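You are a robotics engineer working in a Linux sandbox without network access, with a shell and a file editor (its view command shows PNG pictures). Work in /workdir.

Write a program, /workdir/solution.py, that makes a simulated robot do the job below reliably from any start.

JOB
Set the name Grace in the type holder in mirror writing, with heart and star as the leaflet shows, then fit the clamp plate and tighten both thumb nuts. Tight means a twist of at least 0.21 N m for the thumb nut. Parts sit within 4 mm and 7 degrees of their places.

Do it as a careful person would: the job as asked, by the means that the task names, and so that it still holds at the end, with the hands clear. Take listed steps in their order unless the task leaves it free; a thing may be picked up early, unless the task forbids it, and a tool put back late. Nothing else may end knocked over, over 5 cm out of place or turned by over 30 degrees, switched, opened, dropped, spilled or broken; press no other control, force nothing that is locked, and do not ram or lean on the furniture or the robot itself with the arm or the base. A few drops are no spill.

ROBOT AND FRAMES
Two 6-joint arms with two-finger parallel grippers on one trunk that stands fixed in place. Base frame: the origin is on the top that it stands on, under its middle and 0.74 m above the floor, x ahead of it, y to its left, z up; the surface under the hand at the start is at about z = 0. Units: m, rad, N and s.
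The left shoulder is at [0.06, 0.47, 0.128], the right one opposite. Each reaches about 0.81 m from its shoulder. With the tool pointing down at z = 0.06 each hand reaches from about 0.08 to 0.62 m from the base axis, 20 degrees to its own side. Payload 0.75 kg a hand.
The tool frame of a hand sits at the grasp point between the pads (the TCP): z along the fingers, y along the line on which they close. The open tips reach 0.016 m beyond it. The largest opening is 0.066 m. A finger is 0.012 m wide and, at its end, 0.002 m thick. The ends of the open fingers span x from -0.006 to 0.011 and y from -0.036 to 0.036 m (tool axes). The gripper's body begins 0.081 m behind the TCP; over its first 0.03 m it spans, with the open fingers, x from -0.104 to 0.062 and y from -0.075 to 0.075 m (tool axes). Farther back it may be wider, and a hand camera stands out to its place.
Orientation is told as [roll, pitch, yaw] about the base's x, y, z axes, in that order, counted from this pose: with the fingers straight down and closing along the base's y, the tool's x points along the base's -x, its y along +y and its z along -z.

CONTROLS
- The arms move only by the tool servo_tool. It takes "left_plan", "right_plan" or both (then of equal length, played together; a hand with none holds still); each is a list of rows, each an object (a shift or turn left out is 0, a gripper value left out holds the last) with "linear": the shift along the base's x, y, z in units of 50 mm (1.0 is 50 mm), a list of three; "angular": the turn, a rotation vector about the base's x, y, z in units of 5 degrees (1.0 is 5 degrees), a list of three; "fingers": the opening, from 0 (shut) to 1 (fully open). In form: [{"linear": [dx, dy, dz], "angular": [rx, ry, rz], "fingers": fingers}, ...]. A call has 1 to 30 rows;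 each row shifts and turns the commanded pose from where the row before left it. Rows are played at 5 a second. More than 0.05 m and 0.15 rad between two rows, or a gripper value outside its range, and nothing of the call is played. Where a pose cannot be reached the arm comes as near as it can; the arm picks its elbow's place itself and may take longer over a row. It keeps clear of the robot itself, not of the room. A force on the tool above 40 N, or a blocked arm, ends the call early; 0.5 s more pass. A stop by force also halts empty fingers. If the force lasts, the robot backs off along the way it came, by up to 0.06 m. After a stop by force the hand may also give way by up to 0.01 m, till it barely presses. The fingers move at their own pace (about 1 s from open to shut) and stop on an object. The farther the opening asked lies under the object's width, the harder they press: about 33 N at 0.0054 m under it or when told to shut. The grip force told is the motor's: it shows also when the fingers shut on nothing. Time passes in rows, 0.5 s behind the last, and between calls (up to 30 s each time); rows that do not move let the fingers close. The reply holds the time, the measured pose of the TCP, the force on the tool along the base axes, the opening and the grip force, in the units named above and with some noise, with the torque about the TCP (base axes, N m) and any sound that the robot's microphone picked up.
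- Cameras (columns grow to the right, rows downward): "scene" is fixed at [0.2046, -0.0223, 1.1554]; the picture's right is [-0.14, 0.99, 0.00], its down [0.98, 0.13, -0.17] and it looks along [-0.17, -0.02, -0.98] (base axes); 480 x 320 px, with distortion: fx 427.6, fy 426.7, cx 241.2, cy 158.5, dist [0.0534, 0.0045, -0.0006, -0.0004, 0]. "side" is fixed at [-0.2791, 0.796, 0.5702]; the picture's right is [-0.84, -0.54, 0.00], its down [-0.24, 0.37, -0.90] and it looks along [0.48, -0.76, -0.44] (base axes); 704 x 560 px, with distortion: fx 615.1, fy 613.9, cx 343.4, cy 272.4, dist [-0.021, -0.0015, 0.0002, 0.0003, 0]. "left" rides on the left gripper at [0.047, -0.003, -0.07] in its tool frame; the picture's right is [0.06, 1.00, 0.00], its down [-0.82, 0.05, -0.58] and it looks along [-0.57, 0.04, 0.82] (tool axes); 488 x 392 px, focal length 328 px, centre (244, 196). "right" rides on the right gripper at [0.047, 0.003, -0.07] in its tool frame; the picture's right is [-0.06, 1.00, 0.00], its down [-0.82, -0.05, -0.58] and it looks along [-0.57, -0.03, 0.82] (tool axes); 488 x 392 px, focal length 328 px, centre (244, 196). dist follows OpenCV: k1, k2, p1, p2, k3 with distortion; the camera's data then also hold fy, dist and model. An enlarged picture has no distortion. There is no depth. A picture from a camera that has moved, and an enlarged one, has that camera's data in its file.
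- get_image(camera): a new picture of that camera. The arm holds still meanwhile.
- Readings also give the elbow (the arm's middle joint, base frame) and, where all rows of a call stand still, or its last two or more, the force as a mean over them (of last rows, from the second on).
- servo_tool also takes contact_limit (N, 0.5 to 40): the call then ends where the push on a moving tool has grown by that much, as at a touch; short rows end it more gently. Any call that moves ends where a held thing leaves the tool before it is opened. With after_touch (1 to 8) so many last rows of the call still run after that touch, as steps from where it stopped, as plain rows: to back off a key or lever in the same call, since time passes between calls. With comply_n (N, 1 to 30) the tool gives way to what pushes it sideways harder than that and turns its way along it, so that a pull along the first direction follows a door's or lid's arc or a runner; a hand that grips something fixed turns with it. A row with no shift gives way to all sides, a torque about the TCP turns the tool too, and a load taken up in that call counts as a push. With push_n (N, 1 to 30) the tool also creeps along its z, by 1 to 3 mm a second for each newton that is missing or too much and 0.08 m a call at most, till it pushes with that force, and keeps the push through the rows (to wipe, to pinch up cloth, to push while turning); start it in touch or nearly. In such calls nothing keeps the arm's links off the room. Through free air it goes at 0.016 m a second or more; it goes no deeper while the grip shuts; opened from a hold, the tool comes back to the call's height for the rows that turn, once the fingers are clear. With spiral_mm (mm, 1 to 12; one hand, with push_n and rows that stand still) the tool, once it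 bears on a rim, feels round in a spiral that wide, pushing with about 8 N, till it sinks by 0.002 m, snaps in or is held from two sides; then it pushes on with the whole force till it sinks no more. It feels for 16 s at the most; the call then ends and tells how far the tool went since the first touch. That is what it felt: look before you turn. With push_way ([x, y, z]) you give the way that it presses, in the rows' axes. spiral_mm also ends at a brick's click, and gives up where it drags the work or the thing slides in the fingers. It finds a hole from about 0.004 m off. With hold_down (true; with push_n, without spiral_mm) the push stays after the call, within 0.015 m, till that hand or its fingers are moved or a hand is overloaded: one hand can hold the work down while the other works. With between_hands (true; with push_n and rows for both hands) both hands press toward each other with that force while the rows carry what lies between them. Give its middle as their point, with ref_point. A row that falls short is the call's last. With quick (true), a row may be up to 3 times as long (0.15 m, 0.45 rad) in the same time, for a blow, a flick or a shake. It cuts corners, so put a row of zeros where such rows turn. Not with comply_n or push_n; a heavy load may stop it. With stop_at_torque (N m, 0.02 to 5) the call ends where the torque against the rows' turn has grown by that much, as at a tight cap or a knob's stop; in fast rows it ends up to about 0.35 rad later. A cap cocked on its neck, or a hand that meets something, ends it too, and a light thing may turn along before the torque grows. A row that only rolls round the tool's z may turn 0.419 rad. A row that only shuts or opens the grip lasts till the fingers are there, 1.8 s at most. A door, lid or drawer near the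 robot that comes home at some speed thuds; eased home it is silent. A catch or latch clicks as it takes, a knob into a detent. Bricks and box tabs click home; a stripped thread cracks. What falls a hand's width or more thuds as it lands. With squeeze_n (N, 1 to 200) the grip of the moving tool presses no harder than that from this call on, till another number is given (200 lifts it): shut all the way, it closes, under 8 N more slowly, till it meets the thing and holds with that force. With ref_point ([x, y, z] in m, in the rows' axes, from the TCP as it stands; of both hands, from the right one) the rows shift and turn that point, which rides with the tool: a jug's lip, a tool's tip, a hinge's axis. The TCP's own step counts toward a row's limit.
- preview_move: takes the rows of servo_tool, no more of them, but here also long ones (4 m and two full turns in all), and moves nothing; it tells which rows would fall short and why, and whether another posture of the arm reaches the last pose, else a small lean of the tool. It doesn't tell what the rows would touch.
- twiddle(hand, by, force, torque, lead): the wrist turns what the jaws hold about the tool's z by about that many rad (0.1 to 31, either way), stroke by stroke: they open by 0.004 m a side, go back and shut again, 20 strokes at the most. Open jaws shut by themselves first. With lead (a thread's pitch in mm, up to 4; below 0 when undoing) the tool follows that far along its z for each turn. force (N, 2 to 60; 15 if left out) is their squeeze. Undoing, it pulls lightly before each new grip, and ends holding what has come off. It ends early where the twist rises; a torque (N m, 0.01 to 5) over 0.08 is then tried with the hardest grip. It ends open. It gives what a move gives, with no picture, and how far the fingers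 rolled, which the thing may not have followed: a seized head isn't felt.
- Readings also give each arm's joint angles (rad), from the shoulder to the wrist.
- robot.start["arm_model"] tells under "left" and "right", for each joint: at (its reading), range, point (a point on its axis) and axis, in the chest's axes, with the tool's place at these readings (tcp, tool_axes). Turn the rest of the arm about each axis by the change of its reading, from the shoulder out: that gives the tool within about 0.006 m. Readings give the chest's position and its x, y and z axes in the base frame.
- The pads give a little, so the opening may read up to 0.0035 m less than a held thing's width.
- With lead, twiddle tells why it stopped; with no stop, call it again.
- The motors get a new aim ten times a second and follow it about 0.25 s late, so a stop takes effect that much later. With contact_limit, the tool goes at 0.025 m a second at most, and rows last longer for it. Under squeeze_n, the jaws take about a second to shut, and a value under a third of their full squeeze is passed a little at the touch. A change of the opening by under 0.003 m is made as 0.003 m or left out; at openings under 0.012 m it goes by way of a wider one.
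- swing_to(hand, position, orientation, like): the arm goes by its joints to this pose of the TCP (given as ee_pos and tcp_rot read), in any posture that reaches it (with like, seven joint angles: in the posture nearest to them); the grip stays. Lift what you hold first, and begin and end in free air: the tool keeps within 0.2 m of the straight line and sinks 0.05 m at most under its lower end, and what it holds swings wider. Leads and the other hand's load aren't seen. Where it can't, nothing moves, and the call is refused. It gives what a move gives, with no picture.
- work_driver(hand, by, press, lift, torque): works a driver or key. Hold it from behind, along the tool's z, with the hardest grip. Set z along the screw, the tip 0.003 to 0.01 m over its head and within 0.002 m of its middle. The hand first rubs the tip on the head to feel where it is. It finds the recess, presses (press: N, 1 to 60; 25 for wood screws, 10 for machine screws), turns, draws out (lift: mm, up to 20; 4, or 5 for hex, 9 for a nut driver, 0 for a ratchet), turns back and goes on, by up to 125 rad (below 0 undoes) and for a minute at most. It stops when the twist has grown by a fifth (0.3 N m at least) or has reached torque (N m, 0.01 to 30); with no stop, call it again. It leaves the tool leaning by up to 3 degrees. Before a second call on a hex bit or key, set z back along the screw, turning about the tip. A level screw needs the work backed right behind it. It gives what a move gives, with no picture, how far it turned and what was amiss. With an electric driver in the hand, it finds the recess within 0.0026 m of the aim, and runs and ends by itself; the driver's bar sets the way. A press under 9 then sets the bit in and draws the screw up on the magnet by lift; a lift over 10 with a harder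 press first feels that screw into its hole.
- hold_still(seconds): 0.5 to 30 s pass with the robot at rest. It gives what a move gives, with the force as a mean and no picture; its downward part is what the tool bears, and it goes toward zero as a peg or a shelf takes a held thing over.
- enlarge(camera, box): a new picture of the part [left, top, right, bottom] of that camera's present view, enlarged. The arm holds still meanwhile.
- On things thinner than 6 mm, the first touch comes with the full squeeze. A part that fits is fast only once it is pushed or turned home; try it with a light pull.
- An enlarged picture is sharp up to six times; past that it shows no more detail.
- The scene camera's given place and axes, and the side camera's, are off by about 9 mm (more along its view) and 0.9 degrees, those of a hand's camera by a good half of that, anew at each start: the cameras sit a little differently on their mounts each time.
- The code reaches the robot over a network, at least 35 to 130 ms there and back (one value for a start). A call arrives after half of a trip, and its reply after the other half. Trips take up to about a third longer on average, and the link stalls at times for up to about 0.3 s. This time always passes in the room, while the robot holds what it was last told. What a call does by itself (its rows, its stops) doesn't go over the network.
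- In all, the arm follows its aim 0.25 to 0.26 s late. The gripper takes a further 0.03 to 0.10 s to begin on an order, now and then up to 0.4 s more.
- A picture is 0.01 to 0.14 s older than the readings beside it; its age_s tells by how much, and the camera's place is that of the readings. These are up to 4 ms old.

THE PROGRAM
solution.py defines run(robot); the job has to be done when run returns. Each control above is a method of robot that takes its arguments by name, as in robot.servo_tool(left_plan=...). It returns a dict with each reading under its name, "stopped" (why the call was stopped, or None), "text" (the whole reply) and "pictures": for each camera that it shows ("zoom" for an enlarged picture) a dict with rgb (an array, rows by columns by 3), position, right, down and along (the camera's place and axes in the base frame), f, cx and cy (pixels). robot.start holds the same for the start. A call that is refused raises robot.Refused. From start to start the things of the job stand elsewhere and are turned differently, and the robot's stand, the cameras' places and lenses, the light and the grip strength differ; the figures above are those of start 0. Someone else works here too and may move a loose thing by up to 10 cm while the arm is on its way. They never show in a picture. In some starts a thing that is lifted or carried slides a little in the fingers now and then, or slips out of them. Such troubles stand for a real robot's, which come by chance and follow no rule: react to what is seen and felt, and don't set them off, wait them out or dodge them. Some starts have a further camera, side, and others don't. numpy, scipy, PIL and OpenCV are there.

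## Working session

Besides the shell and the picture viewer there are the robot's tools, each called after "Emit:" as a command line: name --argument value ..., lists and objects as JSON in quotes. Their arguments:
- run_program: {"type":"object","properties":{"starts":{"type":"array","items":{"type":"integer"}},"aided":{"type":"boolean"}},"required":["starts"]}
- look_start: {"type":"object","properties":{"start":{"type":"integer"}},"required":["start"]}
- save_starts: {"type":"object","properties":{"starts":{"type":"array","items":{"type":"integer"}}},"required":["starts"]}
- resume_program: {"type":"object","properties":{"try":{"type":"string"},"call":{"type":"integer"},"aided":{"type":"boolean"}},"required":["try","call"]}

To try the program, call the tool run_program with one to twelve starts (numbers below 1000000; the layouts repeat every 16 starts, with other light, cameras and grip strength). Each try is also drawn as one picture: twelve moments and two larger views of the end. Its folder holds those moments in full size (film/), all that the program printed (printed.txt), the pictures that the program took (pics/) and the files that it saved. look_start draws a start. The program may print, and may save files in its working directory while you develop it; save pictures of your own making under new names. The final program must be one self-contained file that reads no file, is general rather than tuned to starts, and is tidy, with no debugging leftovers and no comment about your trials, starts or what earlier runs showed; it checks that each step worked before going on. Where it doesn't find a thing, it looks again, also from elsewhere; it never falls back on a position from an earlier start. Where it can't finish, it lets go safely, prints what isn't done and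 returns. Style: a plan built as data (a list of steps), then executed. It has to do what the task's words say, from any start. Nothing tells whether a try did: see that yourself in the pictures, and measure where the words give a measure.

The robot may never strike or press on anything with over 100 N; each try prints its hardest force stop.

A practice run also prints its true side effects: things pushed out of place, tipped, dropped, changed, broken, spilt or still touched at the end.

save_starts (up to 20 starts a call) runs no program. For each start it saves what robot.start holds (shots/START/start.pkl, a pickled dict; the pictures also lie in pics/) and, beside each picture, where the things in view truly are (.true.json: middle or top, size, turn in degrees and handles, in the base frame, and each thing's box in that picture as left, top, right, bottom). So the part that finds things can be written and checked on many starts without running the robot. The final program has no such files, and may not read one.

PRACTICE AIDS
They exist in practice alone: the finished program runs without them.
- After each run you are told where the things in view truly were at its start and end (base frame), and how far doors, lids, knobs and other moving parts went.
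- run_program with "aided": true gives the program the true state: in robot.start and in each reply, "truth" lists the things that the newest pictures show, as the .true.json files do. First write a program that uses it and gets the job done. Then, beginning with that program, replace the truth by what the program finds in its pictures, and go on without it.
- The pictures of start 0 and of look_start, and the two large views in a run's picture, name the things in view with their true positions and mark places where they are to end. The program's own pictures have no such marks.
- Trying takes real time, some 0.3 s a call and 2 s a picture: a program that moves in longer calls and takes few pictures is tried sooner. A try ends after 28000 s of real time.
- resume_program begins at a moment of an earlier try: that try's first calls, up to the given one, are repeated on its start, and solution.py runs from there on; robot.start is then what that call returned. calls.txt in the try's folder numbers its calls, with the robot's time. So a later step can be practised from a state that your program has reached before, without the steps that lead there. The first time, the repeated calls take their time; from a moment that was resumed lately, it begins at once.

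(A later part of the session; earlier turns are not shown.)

```bash
cd /workdir && ls -la . src dev tmp | head -120
```

```text
.:
total 44
drwxr-xr-x  9 agent agent 4096 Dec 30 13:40 .
drwxr-xr-x 22 root  root  4096 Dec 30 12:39 ..
drwxr-xr-x  2 agent agent 4096 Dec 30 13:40 dev
drwxr-xr-x  2 agent agent 4096 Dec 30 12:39 pics
drwxr-xr-x 10 agent agent 4096 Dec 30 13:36 runs
drwxr-xr-x 38 agent agent 4096 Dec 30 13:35 shots
-rw-r--r--  1 agent agent 3973 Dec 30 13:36 solution.py
drwxr-xr-x  2 agent agent 4096 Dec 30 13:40 src
drwxr-xr-x  3 agent agent 4096 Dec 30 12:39 start0
drwxr-xr-x  2 agent agent 4096 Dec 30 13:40 tmp

dev:
total 96
drwxr-xr-x 2 agent agent 4096 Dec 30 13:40 .
drwxr-xr-x 9 agent agent 4096 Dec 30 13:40 ..
-rw-r--r-- 1 agent agent  667 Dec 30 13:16 a1.py
-rw-r--r-- 1 agent agent 1701 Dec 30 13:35 a2.py
-rw-r--r-- 1 agent agent 1305 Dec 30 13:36 a3.py
-rw-r--r-- 1 agent agent  494 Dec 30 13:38 a4.py
-rw-r--r-- 1 agent agent 1182 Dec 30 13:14 base.py
-rw-r--r-- 1 agent agent 1641 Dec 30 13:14 e1.py
-rw-r--r-- 1 agent agent  700 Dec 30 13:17 e2.py
-rw-r--r-- 1 agent agent  932 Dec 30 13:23 e3.py
-rw-r--r-- 1 agent agent 1057 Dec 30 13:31 e4.py
-rw-r--r-- 1 agent agent  318 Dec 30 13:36 e5.py
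-rw-r--r-- 1 agent agent 1790 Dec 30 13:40 f1.py
-rw-r--r-- 1 agent agent 1986 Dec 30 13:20 g1.py
-rw-r--r-- 1 agent agent 3563 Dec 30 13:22 g2.py
-rw-r--r-- 1 agent agent 1327 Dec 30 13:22 g3.py
-rw-r--r-- 1 agent agent 2303 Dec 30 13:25 g4.py
-rw-r--r-- 1 agent agent 1997 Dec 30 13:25 g5.py
-rw-r--r-- 1 agent agent 3622 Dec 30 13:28 g6.py
-rw-r--r-- 1 agent agent 1116 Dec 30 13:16 kin.py
-rw-r--r-- 1 agent agent  938 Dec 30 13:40 lib.py
-rw-r--r-- 1 agent agent  782 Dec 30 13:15 mont.py
-rw-r--r-- 1 agent agent 1428 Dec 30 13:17 rig.py
-rw-r--r-- 1 agent agent 1934 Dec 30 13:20 vis0.py

src:
total 28
drwxr-xr-x 2 agent agent 4096 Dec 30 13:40 .
drwxr-xr-x 9 agent agent 4096 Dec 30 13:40 ..
-rw-r--r-- 1 agent agent 2066 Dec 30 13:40 10_geometry.py
-rw-r--r-- 1 agent agent 4062 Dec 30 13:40 20_shapes.py
-rw-r--r-- 1 agent agent 9446 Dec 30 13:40 30_vision.py

tmp:
total 3772
drwxr-xr-x 2 agent agent    4096 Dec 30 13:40 .
drwxr-xr-x 9 agent agent    4096 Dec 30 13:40 ..
-rw-r--r-- 1 agent agent   60147 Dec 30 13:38 a.png
-rw-r--r-- 1 agent agent     657 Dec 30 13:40 f1.pkl
-rw-r--r-- 1 agent agent     439 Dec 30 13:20 g1.pkl
-rw-r--r-- 1 agent agent     705 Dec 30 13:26 g5.pkl
-rw-r--r-- 1 agent agent    6401 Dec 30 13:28 glyphs.pkl
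-rw-r--r-- 1 agent agent 1850259 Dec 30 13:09 scenes0.png
-rw-r--r-- 1 agent agent 1920813 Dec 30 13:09 scenes1.png
```

```bash
cd /workdir && cat src/10_geometry.py src/20_shapes.py src/30_vision.py
```

```text
import math
from collections import namedtuple

import cv2
import numpy as np
from scipy.spatial.transform import Rotation

MM = 1e-3
DEG = math.pi / 180
X, Y, Z = np.eye(3)


# ------------------------------------------------------------------ poses (4 x 4 matrices)

def frame(turn=np.eye(3), place=(0, 0, 0)):
    pose = np.eye(4)
    pose[:3, :3], pose[:3, 3] = turn, place
    return pose


def shift(x=0.0, y=0.0, z=0.0):
    return frame(place=(x, y, z))


def spin(axis, angle):
    return frame(Rotation.from_rotvec(np.multiply(axis, angle)).as_matrix())


def level(place, yaw):
    """The pose of something that stands upright."""
    return shift(*place) @ spin(Z, yaw)


def twist(step):
    """The pose made of a shift and a rotation vector."""
    return frame(Rotation.from_rotvec(step[3:]).as_matrix(), step[:3])


def untwist(pose):
    return np.r_[pose[:3, 3], Rotation.from_matrix(pose[:3, :3]).as_rotvec()]


def invert(pose):
    return frame(pose[:3, :3].T, -pose[:3, :3].T @ pose[:3, 3])


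def apply(pose, points):
    return np.asarray(points) @ pose[:3, :3].T + pose[:3, 3]


def gap(start, end):
    """Shift and rotation vector from one pose to another, along the outer axes."""
    return np.r_[end[:3, 3] - start[:3, 3], Rotation.from_matrix(end[:3, :3] @ start[:3, :3].T).as_rotvec()]


def moved(pose, step):
    """The pose after a shift and a turn along the outer axes."""
    return frame(Rotation.from_rotvec(step[3:]).as_matrix() @ pose[:3, :3], pose[:3, 3] + step[:3])


def squared(axes):
    """The rotation matrix nearest to these three axes."""
    u, _, v = np.linalg.svd(np.transpose(axes))
    return u @ v


def yaw_of(pose):
    return math.atan2(pose[1, 0], pose[0, 0])


def tilt_of(pose):
    return math.acos(np.clip(pose[2, 2], -1, 1))


def unit(vectors):
    return vectors / (np.linalg.norm(vectors, axis=-1, keepdims=True) + 1e-12)


def spread(xyz, rpy):
    """Six standard deviations from millimetres and degrees."""
    return np.r_[np.multiply(xyz, MM) * np.ones(3), np.multiply(rpy, DEG) * np.ones(3)]


# ------------------------------------------------------------------ edge models

# An edge is a row of sample points. Each holds its place, the normals of the two faces that meet there, the mix
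# of colours that rises across it toward the second normal (zero: any change), and whether it shows only as outline.
ANY, DARK, BRIGHT = np.zeros(3), np.ones(3) / 1.7, -np.ones(3) / 1.7
BRASS, INLAY = np.array([0, 0, 1.0]), np.array([0.8, 0.6, 0])


def edge(start, end, first, second, tone, outline, pitch):
    count = max(1, round(math.dist(start, end) / pitch))
    places = np.linspace(start, end, 2 * count + 1)[1::2]
    return np.c_[places, np.tile(np.r_[first, second, tone, outline], (count, 1))]


def sides_of(polygon):
    """Ends and outward normal of each side of a counter-clockwise polygon."""
    for a, b in zip(polygon, np.roll(polygon, -1, axis=0)):
        yield a, b, unit(np.array([b[1] - a[1], a[0] - b[0], 0]))


def rim(polygon, z, tone, pitch, outline=False, face=Z):
    return np.vstack([edge((*a, z), (*b, z), face, out, tone, outline, pitch) for a, b, out in sides_of(polygon)])


def uprights(polygon, low, high, tone, pitch):
    sides = list(sides_of(polygon))
    return np.vstack([edge((*a, low), (*a, high), before[2], out, tone, True, pitch)
                      for before, (a, _, out) in zip(np.roll(np.array(sides, object), 1, axis=0), sides)])


def prism(polygon, low, high, tone, pitch):
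    """The outline of an upright prism."""
    return np.vstack([rim(polygon, high, tone, pitch, True), rim(polygon, low, tone, pitch, True, -Z),
                      uprights(polygon, low, high, tone, pitch)])


def bore(polygon, low, high, tone, pitch):
    """The outline of a hole through a slab."""
    return np.vstack([rim(polygon[::-1], high, tone, pitch, True), rim(polygon[::-1], low, tone, pitch, True, -Z)])


def oblong(length, width):
    return np.array([(-1, -1), (1, -1), (1, 1), (-1, 1)]) * (length / 2, width / 2)


def ring(radius, x=0.0, corners=24):
    angles = np.arange(corners) * 2 * math.pi / corners
    return np.c_[x + radius * np.cos(angles), radius * np.sin(angles)]


def block(length, width, low, high, x=0.0, y=0.0):
    return np.array([(x - length / 2, y - width / 2, low), (x + length / 2, y + width / 2, high)])


def walls(outer, inner, low, high):
    """Four blocks round an oblong opening."""
    end, side = (outer[0] - inner[0]) / 2, (outer[1] - inner[1]) / 2
    return ([block(end, outer[1], low, high, x=s * (inner[0] + end) / 2) for s in (-1, 1)]
            + [block(outer[0], side, low, high, y=s * (inner[1] + side) / 2) for s in (-1, 1)])


def screened(points, eye, blocks):
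    """Which points lie behind one of the blocks, seen from the eye."""
    if not len(blocks):
        return np.zeros(len(points), bool)
    ray = eye - points
    ray = np.where(abs(ray) < 1e-9, 1e-9, ray)[:, None]
    low, high = (blocks[:, 0] + 0.15 * MM - points[:, None]) / ray, (blocks[:, 1] - 0.15 * MM - points[:, None]) / ray
    enter, leave = np.minimum(low, high).max(2), np.maximum(low, high).min(2)
    return ((enter < leave) & (leave > 0) & (enter < 1)).any(1)


class Shape:
    """A thing's edges and solid blocks in its own frame; `top` is the level at which it is searched for."""

    def __init__(self, edges, blocks=(), top=0.0, grain=MM):
        table = np.vstack(edges)
        self.points, self.first, self.second, self.tone = (table[:, i:i + 3] for i in (0, 3, 6, 9))
        self.outline = table[:, 12] > 0
        self.ways = unit(np.cross(self.first, self.second))
        self.blocks, self.top, self.grain = np.array(blocks), top, grain
        self.radius = np.linalg.norm(self.points[:, :2], axis=1).max()

    def visible(self, eye):
        """The indices of the edge points that show from the eye."""
        ray = eye - self.points
        one, two = (self.first * ray).sum(1) > 0, (self.second * ray).sum(1) > 0
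        index = np.flatnonzero(np.where(self.outline, one != two, one | two))
        return index[~screened(self.points[index], eye, self.blocks)]


# ------------------------------------------------------------------ pictures

Fit = namedtuple("Fit", "pose share count information")


class View:
    """One picture as a pinhole camera. Poses given to it are in that camera's frame."""

    def __init__(self, shot):
        self.rgb, self.focal = shot["rgb"], shot["f"]
        self.centre = np.array([shot["cx"], shot["cy"]]) - 0.5
        if "dist" in shot:
            lens = [np.array([[shot["f"], 0, self.centre[0]], [0, f, self.centre[1]], [0, 0, 1]])
                    for f in (shot["fy"], shot["f"])]
            self.rgb = cv2.undistort(self.rgb, lens[0], np.array(shot["dist"], float), None, lens[1])
        self.told = frame(squared([shot["right"], shot["down"], shot["along"]]), shot["position"])
        self.image = cv2.GaussianBlur(self.rgb.astype(np.float32), (0, 0), 0.8)
        self.clear = np.zeros(self.rgb.shape[:2], np.uint8)
        self.clear[3:-3, 3:-3] = 1

    def project(self, points):
        return points[..., :2] / np.maximum(points[..., 2:], 5 * MM) * self.focal + self.centre

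    def blank(self, points):
        """Leave out the part of the picture that a convex body covers."""
        hull = cv2.convexHull(np.clip(self.project(points), -2e4, 2e4).astype(np.int32))
        cv2.fillConvexPoly(self.clear, hull, 0)
        cv2.polylines(self.clear, [hull], True, 0, 7)

    def sample(self, pixels, layer=None):
        pixels = np.clip(pixels, -9, 9999).astype(np.float32)
        return cv2.remap(self.image if layer is None else layer, pixels[..., 0], pixels[..., 1], cv2.INTER_LINEAR)

    def shows(self, pixels):
        cells = np.clip(np.round(pixels), 0, np.array(self.clear.shape[::-1]) - 1).astype(int)
        return self.clear[cells[..., 1], cells[..., 0]] > 0

    def trace(self, shape, pose, screens=()):
        """Index, pixel and outward normal of each edge point of the shape that this picture should show."""
        eye = invert(pose)[:3, 3]
        index = shape.visible(eye)
        points = apply(pose, shape.points[index])
        keep = self.shows(self.project(points))
        for other, place in screens:
            keep &= ~screened(apply(invert(place), points), invert(place)[:3, 3], other.blocks)
        index, points = index[keep], points[keep]
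        across = np.cross(shape.points[index] - eye, shape.ways[index])
        across *= np.sign((across * shape.second[index]).sum(1))[:, None]
        return index, self.project(points), unit((across @ pose[:3, :3].T)[:, :2])

    def edges_near(self, pixels, normals, tones, reach):
        """How far along each normal the clearest edge lies, and its strength."""
        steps = np.arange(-reach - 1, reach + 1.1, 0.5)
        line = pixels[:, None] + normals[:, None] * steps[:, None]
        aside = normals[:, None, ::-1] * (1.5, -1.5)
        colours = sum(self.sample(line + k * aside) for k in (-1, 0, 1)) / 3
        rise = colours[:, 2:] - colours[:, :-2]
        strength = np.where(tones.any(1)[:, None], np.einsum("ijk,ik->ij", rise, tones), np.linalg.norm(rise, axis=2))
        strength = strength / (colours.mean((1, 2))[:, None] + 40) * self.shows(line[:, 1:-1])
        before, peak, after = strength[:, :-2], strength[:, 1:-1], strength[:, 2:]
        merit = np.sqrt(np.maximum(peak, 0)) * (peak >= before) * (peak >= after)
        best = np.arange(len(pixels)), (merit * np.exp(-0.5 * (steps[2:-2] / reach) ** 2)).argmax(1)
        bend = np.minimum(before[best] - 2 * peak[best] + after[best], -1e-9)
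        return steps[2:-2][best[1]] + np.clip((before[best] - after[best]) / bend / 4, -0.5, 0.5), merit[best] ** 2

    def flatten(self, plane, size, grain):
        """The picture as it lies on the xy plane of a frame, and where it is clear."""
        cells = [(np.arange(n) - (n - 1) / 2) * grain for n in size]
        x, y = np.meshgrid(*cells)
        points = apply(plane, np.dstack([x, y, 0 * x]))
        pixels = self.project(points)
        blur = 0.4 * grain * self.focal / np.linalg.norm(plane[:3, 3])
        image = cv2.GaussianBlur(self.image, (0, 0), blur) if blur > 0.7 else self.image
        return self.sample(pixels, image), self.shows(pixels) & (points[..., 2] > 0)


FAINTEST_EDGE = 0.018


def fit(shape, views, guess, doubt, screens=(), reach=1.5 * MM, start=None):
    """Lay the shape's edges on those of the pictures. `doubt` spreads about the guess along the shape's own axes;
    `screens` are (shape, pose) pairs of things that may stand in front; `reach` is how far off the start may be."""
    pose = guess if start is None else start
    for stage in (1, 0.6, 0.35, 0.2, 0.1, 0):
        sights, expected = [], 0
        for view in views:
            index, pixels, normals = view.trace(shape, pose, screens)
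            if len(index):
                span = np.clip(stage * reach * view.focal / np.median(apply(pose, shape.points[index])[:, 2]), 2, 30)
                offset, strength = view.edges_near(pixels, normals, shape.tone[index], round(span))
                found = strength > FAINTEST_EDGE
                lines = (normals * (pixels + normals * offset[:, None] - view.centre)).sum(1)
                weight = np.minimum(strength / (4 * FAINTEST_EDGE), 1)
                sights.append(np.c_[shape.points[index], normals * view.focal, lines, weight, 0 * lines + span][found])
                expected += len(index)
        if sum(map(len, sights)) < 12:
            return Fit(guess, 0.0, 0, np.zeros((6, 6)))
        own, normals, lines, weight, span = np.split(np.vstack(sights), [3, 5, 6, 7], axis=1)
        for narrowing in (1, 0.6, 0.4, 0.3):
            points = apply(pose, own)
            along = (normals * points[:, :2]).sum(1, keepdims=True) / points[:, 2:]
            slope = np.c_[normals, -along] / points[:, 2:] @ pose[:3, :3]
            slope, miss = np.c_[slope, np.cross(own, slope)], lines - along
            trust = weight / (1 + (miss / (narrowing * span)) ** 2) ** 2 * min(1, 100 / len(own)) / (span / 2) ** 2
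            information = slope.T @ (trust * slope)
            pull = (slope * trust * miss).sum(0) - untwist(invert(guess) @ pose) / doubt ** 2
            pose = pose @ twist(np.linalg.solve(information + np.diag(doubt ** -2.0), pull))
    count = int((abs(miss) < 1).sum())
    return Fit(pose, count / expected, count, information)


def edge_maps(colours, clear):
    """Direction of the edges in a flattened picture: as rise of brightness, and doubled for edges of any kind."""
    gx, gy = (cv2.Sobel(np.log(colours + 20), cv2.CV_32F, *order) / 8 for order in ((1, 0), (0, 1)))
    rise = np.dstack([gx.mean(2), gy.mean(2)])
    doubled = np.dstack([(gx * gx - gy * gy).mean(2), (2 * gx * gy).mean(2)])
    maps = np.dstack([rise / (np.linalg.norm(rise, axis=2, keepdims=True) + 0.04),
                      doubled / (np.linalg.norm(doubled, axis=2, keepdims=True) + 0.02 ** 2)])
    return maps * cv2.erode(clear.astype(np.uint8), np.ones((3, 3), np.uint8))[..., None]


def search(shape, view, guess, radius, variants, screens=(), keep=6):
    """The poses that match best when the variants of the guess slide over its plane by up to the radius."""
    plane = guess @ shift(z=shape.top)
    half = math.ceil(1.15 * shape.radius / shape.grain)
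    slide = math.ceil(radius / shape.grain)
    maps = edge_maps(*view.flatten(plane, (2 * (half + slide) + 1,) * 2, shape.grain))
    eye, peaks = invert(plane)[:3, 3], []
    for pose in variants:
        index = shape.visible(invert(pose)[:3, 3])
        index = index[shape.points[index, 2] > shape.top - 0.3 * shape.radius]
        for other, place in screens:
            index = index[~screened(apply(invert(place) @ pose, shape.points[index]), invert(place)[:3, 3], other.blocks)]
        onto = invert(plane) @ pose
        rays = apply(onto, shape.points[index]) - eye
        across = np.cross(rays, shape.ways[index] @ onto[:3, :3].T)
        nx, ny = unit(across[:, :2] * np.sign((across * (shape.second[index] @ onto[:3, :3].T)).sum(1))[:, None]).T
        sign = np.sign(shape.tone[index].sum(1))
        marks = np.c_[sign * nx, sign * ny, (sign == 0) * (nx * nx - ny * ny), (sign == 0) * 2 * nx * ny]
        cells = np.round((eye - rays * eye[2] / rays[:, 2:])[:, :2] / shape.grain).astype(int) + half
        inside = ((cells >= 0) & (cells <= 2 * half)).all(1)
        stencil = np.zeros((2 * half + 1, 2 * half + 1, 4), np.float32)
        np.add.at(stencil, (cells[inside, 1], cells[inside, 0]), marks[inside] / max(len(index), 1))
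        scores = cv2.matchTemplate(maps, cv2.GaussianBlur(stencil, (0, 0), 0.7), cv2.TM_CCORR)
        for _ in range(2):
            _, score, _, cell = cv2.minMaxLoc(scores)
            peaks.append((score, plane @ shift(*(np.subtract(cell, slide) * shape.grain)) @ onto))
            cv2.circle(scores, cell, 4, -1, -1)
    return sorted(peaks, key=lambda peak: -peak[0])[:keep]


def variants_of(shape, guess, turn, rise):
    """The guess turned about its z by up to `turn` and moved along the line of sight by up to `rise`."""
    def steps(limit, step):
        count = math.ceil(limit / step - 0.5)
        return np.linspace(-limit, limit, 2 * count + 1) if count > 0 else [0.0]
    fineness = 2.2 * shape.grain / shape.radius
    top = apply(guess, shape.top * Z)
    return [shift(*(unit(top) * depth)) @ guess @ spin(Z, angle)
            for angle in steps(turn, fineness) for depth in steps(rise, fineness * np.linalg.norm(top))]
```

```bash
cd /workdir && cat dev/lib.py dev/base.py dev/kin.py dev/rig.py dev/e5.py dev/mont.py
```

```text
import sys,os,glob,json,pickle,time
sys.path.insert(0,'/workdir/dev')
for _f in sorted(glob.glob('/workdir/src/*.py')): exec(compile(open(_f).read(),_f,'exec'))
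from mont import mont
np.set_printoptions(precision=2,suppress=True,linewidth=200)
def shot(f):
    j=json.load(open(f[:-4]+'.json')); j['rgb']=np.ascontiguousarray(cv2.imread(f)[:,:,::-1]); return j
def load(f):
    v=View(shot(f)); v.name=f; return v
def draw(v,items,scale=1,text='',screens=()):
    im=cv2.resize(np.ascontiguousarray(v.rgb[:,:,::-1]),None,fx=scale,fy=scale,interpolation=cv2.INTER_CUBIC)
    for k,(sh,pose) in enumerate(items):
        _,px,n=v.trace(sh,pose,screens)
        for u in px: cv2.circle(im,tuple(np.round(((u+.5)*scale-.5)*16).astype(int)),11,[(0,0,255),(0,255,0),(255,0,255),(255,255,0)][k%4],-1,cv2.LINE_AA,4)
    cv2.putText(im,text,(3,im.shape[0]-6),0,.45,(0,255,255),1); return im
def mmdeg(v): return np.r_[v[:3]*1e3,np.degrees(v[3:])]
import numpy as np, cv2, pickle, os
from scipy.spatial.transform import Rotation as Rot
R0=np.diag([-1.,1,-1])
def rpy(a): return Rot.from_euler('xyz',a).as_matrix()@R0
class Log:
    def __init__(s,robot):
        s.r=robot; s.log=[('start',{},s.strip(robot.start))]; s.last=robot.start; s.start=robot.start; s.Refused=robot.Refused; s.n=0
    def strip(s,r):
        d=dict(r); d['pictures']={c:{k:v for k,v in p.items() if k!='rgb'} for c,p in r.get('pictures',{}).items()}; return d
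    def __getattr__(s,name):
        def f(**k):
            r=getattr(s.r,name)(**k); s.log.append((name,k,s.strip(r)))
            if 'left_ee_pos' in r: s.last=r
            return r
        return f
    def save(s): pickle.dump(s.log,open('log.pkl','wb'))
def pose(r,h): return np.array(r[h+'_ee_pos']),rpy(r[h+'_tcp_rot'])
def rows(dp,dR,step=0.03,astep=0.14,fingers=None,n=None):
    rv=Rot.from_matrix(dR).as_rotvec()
    n=n or max(1,int(np.ceil(max(np.linalg.norm(dp)/step,np.linalg.norm(rv)/astep))))
    row={'linear':list(map(float,dp/n/0.05)),'angular':list(map(float,np.degrees(rv)/n/5))}
    if fingers is not None: row['fingers']=fingers
    return [dict(row) for _ in range(n)]
import numpy as np
from scipy.spatial.transform import Rotation as Rot
J=[0,1,3,4,5,6]
class Kin:
    def __init__(s,m,chest=(0,0,0.128)):
        s.q0=np.array(m['at'])[J]; s.pt=np.array(m['point'])[J]+chest; ax=np.array(m['axis'])[J]; s.ax=ax/np.linalg.norm(ax,axis=1)[:,None]
        s.tcp=np.array(m['tcp'])+chest; u,_,v=np.linalg.svd(np.array(m['tool_axes']).T); s.R=u@v; s.range=np.array(m['range'])[J]
    def fk(s,q,jac=False):
        R=np.eye(3);t=np.zeros(3);A=[];P=[]
        for i in range(6):
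            A.append(R@s.ax[i]);P.append(R@s.pt[i]+t)
            r=Rot.from_rotvec(s.ax[i]*(q[i]-s.q0[i])).as_matrix()
            t=t+R@(s.pt[i]-r@s.pt[i]);R=R@r
        p=R@s.tcp+t;Q=R@s.R
        if jac: return p,Q,np.array([np.r_[np.cross(a,p-c),a] for a,c in zip(A,P)]).T
        return p,Q
    def ik(s,p,R,q):
        q=np.array(q,float)
        for _ in range(50):
            a,B,Jm=s.fk(q,True); e=np.r_[p-a,Rot.from_matrix(R@B.T).as_rotvec()]
            if np.abs(e).max()<1e-7: break
            d=np.linalg.solve(Jm.T@Jm+1e-7*np.eye(6),Jm.T@e); q+=d*min(1,0.3/np.abs(d).max())
        return q
import time
CAM={'left':np.array([0.047,-0.003,-0.07]),'right':np.array([0.047,0.003,-0.07])}
class Rig:
    def __init__(s,robot):
        s.rb=Log(robot); s.cmd={h:pose(robot.start,h) for h in('left','right')}
        s.K={h:Kin(robot.start['arm_model'][h]) for h in s.cmd}
    def send(s,h,p,R,**k):
        f=k.pop('fingers',None); pl=rows(p-s.cmd[h][0],R@s.cmd[h][1].T,fingers=f,step=k.pop('step',0.03))
        for i in range(0,len(pl),30): r=s.rb.servo_tool(**{h+'_plan':pl[i:i+30]},**k)
        s.cmd[h]=(np.array(p),R)
        if r['stopped']: print('STOP',r['stopped'])
        return r
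    def go(s,h,p,a,**k): return s.send(h,np.array(p,float),rpy(np.radians(a)),**k)
    def look(s,h,t,yaw,lean,dist,up=0.3):
        # lean: camera ray's angle from vertical
        R=Rot.from_euler('z',yaw,degrees=True).as_matrix()@Rot.from_euler('y',-(lean-(35-np.degrees(up))),degrees=True).as_matrix()@R0
        d=Rot.from_euler('z',yaw,degrees=True).apply([np.sin(np.radians(lean)),0,-np.cos(np.radians(lean))])
        p=np.array(t)-d*dist-R@CAM[h]
        hi=max(p[2],s.cmd[h][0][2],0.12)
        s.send(h,np.r_[s.cmd[h][0][:2],hi],s.cmd[h][1]); s.send(h,np.r_[p[:2],hi],R)
        r=s.send(h,p,R); r=s.rb.hold_still(seconds=0.5); print(h,np.round(p,3),'tip z',(p+R[:,2]*.016)[2].round(3),r[h+'_ee_pos'])
    def shots(s,h,z=True):
        s.rb.get_image(camera=h)
        if z: s.rb.enlarge(camera=h,box=[142,14,346,178])
def run(robot):
    g=Rig(robot)
    g.go('right',[.3,-.17,.15],[0,0,90])
    p=np.array([.3,-.17,.1]); g.go('right',p,[0,0,90])
    for d,n in (([0,0,0],10),([.0002,0,0],60),([0,0,0],10),([-.0002,0,0],60),([0,0,-.0005],40),([0,.0002,0],50)):
        for i in range(n): p=p+d; g.go('right',p,[0,0,90])
    g.rb.save()
import sys,cv2,numpy as np
def mont(files,out,cols=3,scale=1.0):
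    im=[cv2.imread(f) if isinstance(f,str) else f for f in files]
    h=max(i.shape[0] for i in im); w=max(i.shape[1] for i in im)
    res=[]
    for f,i in zip(files,im):
        c=np.zeros((h,w,3),np.uint8); c[:i.shape[0],:i.shape[1]]=i
        c=cv2.resize(c,None,fx=scale,fy=scale,interpolation=cv2.INTER_CUBIC if scale>1 else cv2.INTER_AREA)
        if isinstance(f,str): cv2.putText(c,f.split('/')[-1][:-4],(3,14),0,0.45,(0,0,255),1)
        res.append(c)
    while len(res)%cols: res.append(np.zeros_like(res[0]))
    cv2.imwrite(out,np.vstack([np.hstack(res[i:i+cols]) for i in range(0,len(res),cols)]))
if __name__=='__main__':
    mont(sys.argv[3:],'/workdir/tmp/a.png',int(sys.argv[1]),float(sys.argv[2]))
```

```bash
cd /workdir && cat dev/f1.py dev/g6.py && ls runs runs/006_start14 runs/007_start14 shots/0 shots/0/pics && cat runs/006_start14/pics/089_left.json
```

```text
from lib import *
from scipy.optimize import least_squares
import base
def nominal(st,h):
    p,R=base.pose(st,h); return invert(View(st['pictures'][h]).told)@frame(R,p)
S=[pickle.load(open(f'shots/{s}/start.pkl','rb')) for s in range(36)]
N={h:twist(np.mean([untwist(invert(nominal(S[0],h))@nominal(st,h)) for st in S],0)) for h in('left','right')}
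N={h:nominal(S[0],h)@N[h] for h in N}
for h in N: print(h,np.round(untwist(invert(N[h])),5))
d='runs/006_start14/pics/'
obs=[('090_zoom',.0659,[(53,81),(60,130),(0,272),(0,89)],[(421,105),(408,152),(485,392),(488,124)]),
('099_zoom',.03,[(155,86),(157,134),(84,392),(0,127)],[(322,98),(315,146),(363,392),(488,163)]),
('089_left',.0659,[(131,118),(135,147),(26,392),(0,149)],[(350,133),(343,160),(417,392),(488,175)]),
('098_left',.03,[(192,122),(193,151),(128,392),(0,172)],[(292,128),(288,157),(325,392),(434,194)])]
def pts(g,o,s):
    P=g.reshape(5,3).copy(); P[:,1]=s*(o/2+P[:,1]); return P
g0=np.array([[.008,0,.016],[-.004,0,.016],[-.015,.001,-.04],[.008,.0015,.016],[.02,.025,-.03]]).ravel()
def res(x):
    T=N['left']@twist(x[15:]); r=list(x[15:]*[300,300,300,100,100,100])+list((x[:15]-g0)*np.where(np.isin(np.arange(15),[8,14]),1e4,20))
    for f,o,Lp,Rp in obs:
        v=load(d+f+'.png') if f not in C else C[f]; C[f]=v
        for s,U in((-1,Lp),(1,Rp)):
            u=v.project(apply(T,pts(x[:15],o,s))); U=np.array(U,float)
            cr=lambda a,b,p:((b-a)[0]*(p-a)[1]-(b-a)[1]*(p-a)[0])/np.linalg.norm(b-a)
            r+=list(u[0]-U[0])+list(u[1]-U[1])+[cr(u[1],u[2],U[2]),cr(u[3],u[4],U[3]),cr(u[3],u[4],U[0])*.3]
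    return np.array(r)
C={}
s=least_squares(res,np.r_[g0,np.zeros(6)],x_scale=1e-3); print(s.x[:15].reshape(5,3)*1e3,mmdeg(s.x[15:]),np.abs(s.fun[21:]).max())
pickle.dump((N,s.x),open('tmp/f1.pkl','wb'))
import sys;sys.path.insert(0,'dev')
from g2 import *
import g2,vis0
d='runs/006_start14/pics/'
N=['A','B','C','E','G','K','R','heart','star']; W0=[19,16,17,15,18,19,17,20,20]
Z={'star':8,'E':15,'C':21,'A':28,'R':35,'G':42,'heart':49,'B':55,'K':62}
TC=T_(Rot.from_euler('z',-88,degrees=True).as_matrix(),(.228,.063,.005))
TT=[T_(Rot.from_euler('z',[-3,3,0][i%3],degrees=True).as_matrix(),((i%3-1)*.055,(1-i//3)*.052,0)) for i in range(9)]
Ld,Hb,Hg=.0196,.0212,.023
fe=vis0.find_edges
g2.find_edges=lambda v,uv,n,r: fe(v,uv,n,r,pol=np.ones(len(uv)))
GL={};ims=[];XX={}
for i,n in enumerate(N):
    v=V(d+'%03d_zoom.png'%Z[n]); T0=TC@TT[i]
    b=v.im; m=((b[...,0]<95)&(b[...,2]>.62*b[...,0])&(b[...,1]>.74*b[...,0])).astype(np.uint8); m=cv2.morphologyEx(m,cv2.MORPH_OPEN,np.ones((3,3),np.uint8))
    m[:60]=0;m[340:]=0;m[:,:90]=0;m[:,400:]=0
    c=np.argwhere(m)[:,::-1].astype(np.float32)
    box=cv2.boxPoints(cv2.minAreaRect(c)); w=W0[i]*1e-3-.001
    P=np.array([(sx*w/2,sy*Ld/2,Hb) for sx in(-1,1) for sy in(-1,1)]); p=v.pr(ap(inv(v.T)@T0,P)); p+=box.mean(0)-p.mean(0)
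    U=box[np.linalg.norm(p[:,None]-box,axis=2).argmin(1)]
    x=least_squares(lambda x:np.r_[(v.pr(ap(inv(v.T@ex(x))@T0,P))-U).ravel(),x[3:5]*2000],np.zeros(6)).x

    for r in(9,5,3,2,2):
        T=inv(v.T@ex(x))@T0; P,Tn=cat(rect(w/2,Ld/2,Hb,30,30)); uv=v.pr(ap(T,P)); t=v.pr(ap(T,P+1e-4*Tn))-uv; t/=np.linalg.norm(t,axis=1)[:,None]; nn=np.c_[t[:,1],-t[:,0]]
        nn*=np.sign(((uv-uv.mean(0))*nn).sum(1))[:,None]; dd,mm=fe(v,uv,nn,r,pol=np.ones(len(uv))); q=uv+nn*dd[:,None]
        s=least_squares(lambda y:np.r_[((v.pr(ap(inv(v.T@ex(y[:6]))@T0,cat(rect(y[6]/2,Ld/2,Hb,30,30))[0]))-q)*nn).sum(1)*(mm>5),y[3:5]*300,(y[2]+.009)*300],np.r_[x,w],loss='cauchy',f_scale=.5,x_scale=1e-3);x=s.x[:6];w=s.x[6]; cnt=(mm>5).reshape(4,-1).sum(1)
    T=inv(v.T@ex(x))@T0; k=np.arange(-.013,.013,.00005); X,Y=np.meshgrid(k,-k); uv=v.pr(ap(T,np.dstack([X,Y,0*X+Hg]))).astype(np.float32)
    o=cv2.remap(v.bgr,uv[...,0],uv[...,1],cv2.INTER_CUBIC); gr=cv2.GaussianBlur(o[...,1].astype(np.float32),(0,0),1.5); ins=(abs(X)<w/2+.0003)&(abs(Y)<Ld/2)
    hi=np.percentile(gr[ins],92); lo=np.percentile(gr[ins],15); mk=((gr>lo+.53*(hi-lo))&ins&(o[...,0]>.42*o[...,1])).astype(np.uint8); mk=cv2.morphologyEx(mk,cv2.MORPH_OPEN,np.ones((3,3),np.uint8))
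    nl,lab,st,_=cv2.connectedComponentsWithStats(mk); mk=(lab==1+st[1:,4].argmax()).astype(np.uint8)
    cs=[c for c in cv2.findContours(mk,cv2.RETR_CCOMP,1)[0] if cv2.contourArea(c)>500]; GL[n]=[]
    for c in cs:
        a=cv2.approxPolyDP(c,2.6,True)[:,0]
        # refit the corners as intersections of lines fitted to the sides
        cc=c[:,0].astype(float); idx=[np.where((c[:,0]==p).all(1))[0][0] for p in a]; Ls=[]
        for j in range(len(a)):
            i0,i1=idx[j],idx[(j+1)%len(a)]; pts=cc[np.arange(i0,i1+1 if i1>i0 else i1+1+len(cc))%len(cc)]; t=len(pts)//6; pts=pts[t:len(pts)-t]
            l=cv2.fitLine(pts.astype(np.float32),2,0,.01,.01).ravel(); Ls.append((np.array([-l[1],l[0]]),l[2:]))
        b=[]
        for j in range(len(a)):
            A=np.array([Ls[j-1][0],Ls[j][0],[.15,0],[0,.15]]); y=np.r_[Ls[j-1][0]@Ls[j-1][1],Ls[j][0]@Ls[j][1],.15*a[j]]; b.append(np.linalg.lstsq(A,y,rcond=None)[0])
        b=np.array(b); GL[n].append(np.c_[-.013+b[:,0]*.00005,.013-b[:,1]*.00005]); cv2.polylines(o,[np.round(b).astype(np.int32)],True,(0,0,255),1)
    allp=np.vstack(GL[n]); print(n,'dark w',round(w*1e3,2),cnt,'npts',len(allp),allp.min(0)*1e3,allp.max(0)*1e3,x[:3]*1e3,np.degrees(x[3:])); ims.append(o); XX[n]=x
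mont(ims,'tmp/a.png',5,.55); pickle.dump((GL,XX),open('tmp/glyphs.pkl','wb'))
runs:
002_start1
003_start1
004_start1
005_start14
006_start14
007_start14
007_start3
009_start14

runs/006_start14:
calls.txt
film
film.png
log.pkl
pics
printed.txt
solution.py

runs/007_start14:
calls.txt
film
film.png
log.pkl
pics
printed.txt
solution.py

shots/0:
pics
start.pkl

shots/0/pics:
000_left.json
000_left.png
000_left.true.json
000_right.json
000_right.png
000_right.true.json
000_scene.json
000_scene.png
000_scene.true.json
000_side.json
000_side.png
000_side.true.json
{"position": [0.1014, 0.2681, 0.1749], "right": [-0.06, 0.9982, 0.0051], "down": [0.8174, 0.0462, 0.5741], "along": [0.5729, 0.0386, -0.8187], "f": 328.4, "cx": 244.0, "cy": 196.0, "age_s": 0.026}
```

View /workdir/start0/pics/000_scene.png

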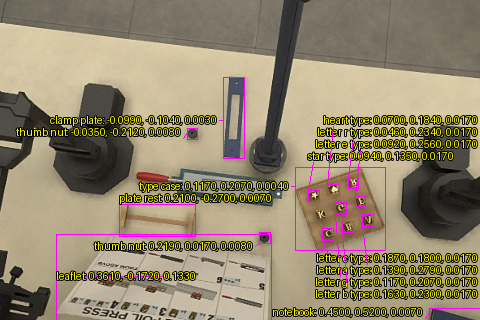

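View /workdir/start0/pics/000_side.png

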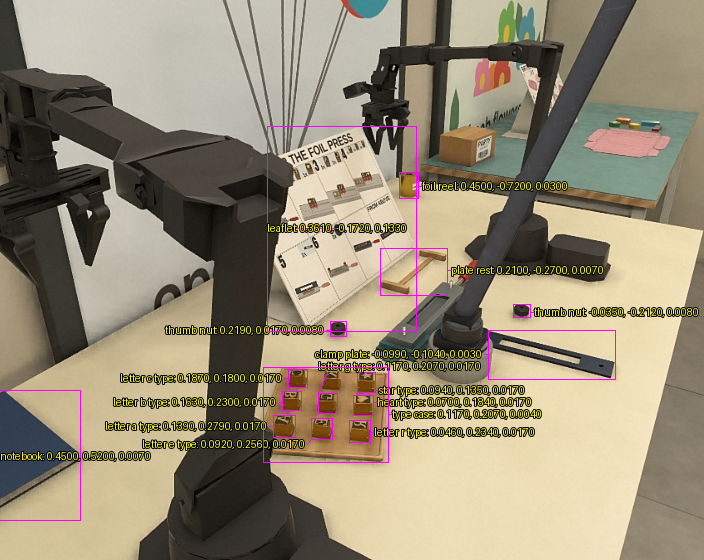

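```bash
cd /workdir && ls runs/006_start14/pics | grep png | tr '\n' ' '; echo; ls runs/005_start14/pics | grep png | tr '\n' ' '; echo; ls runs/007_start14/pics | grep png | tr '\n' ' '; d=runs/006_start14/pics; python3 dev/mont.py 3 1 $d/089_left.png $d/094_left.png $d/098_left.png $d/103_left.png $d/107_left.png $d/090_zoom.png $d/099_zoom.png $d/108_zoom.png $d/008_zoom.png
```

```text
000_left.png 000_right.png 000_scene.png 000_side.png 007_left.png 008_zoom.png 014_left.png 015_zoom.png 020_left.png 021_zoom.png 027_left.png 028_zoom.png 034_left.png 035_zoom.png 041_left.png 042_zoom.png 048_left.png 049_zoom.png 054_left.png 055_zoom.png 061_left.png 062_zoom.png 068_left.png 069_zoom.png 075_left.png 076_zoom.png 082_left.png 083_zoom.png 089_left.png 090_zoom.png 094_left.png 095_zoom.png 098_left.png 099_zoom.png 103_left.png 104_zoom.png 107_left.png 108_zoom.png 
000_left.png 000_right.png 000_scene.png 000_side.png 006_right.png 007_zoom.png 013_right.png 014_zoom.png 020_right.png 021_zoom.png 027_right.png 028_zoom.png 034_right.png 035_zoom.png 040_right.png 041_zoom.png 047_right.png 048_zoom.png 054_right.png 055_zoom.png 061_right.png 062_zoom.png 068_right.png 069_zoom.png 076_left.png 077_zoom.png 083_left.png 084_zoom.png 
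000_left.png 000_right.png 000_scene.png 000_side.png 007_right.png 012_right.png 016_right.png 020_right.png 025_right.png 029_right.png 034_right.png 038_right.png 043_right.png 047_right.png 051_right.png 056_right.png 060_right.png 065_right.png 069_right.png 074_right.png 078_right.png 082_right.png 087_right.png 091_right.png 096_right.png 100_right.png 105_right.png 109_right.png 113_right.png 118_right.png 122_right.png 126_right.png 130_right.png 134_right.png 137_right.png 141_right.png 145_right.png 148_right.png 152_right.png 155_right.png 159_right.png 162_right.png 166_right.png 169_right.png 172_right.png 176_right.png 179_right.png 182_right.png 186_right.png 189_right.png 193_right.png 196_right.png 200_right.png 203_right.png 207_right.png 210_right.png 214_right.png 217_right.png 221_right.png 224_right.png 
```

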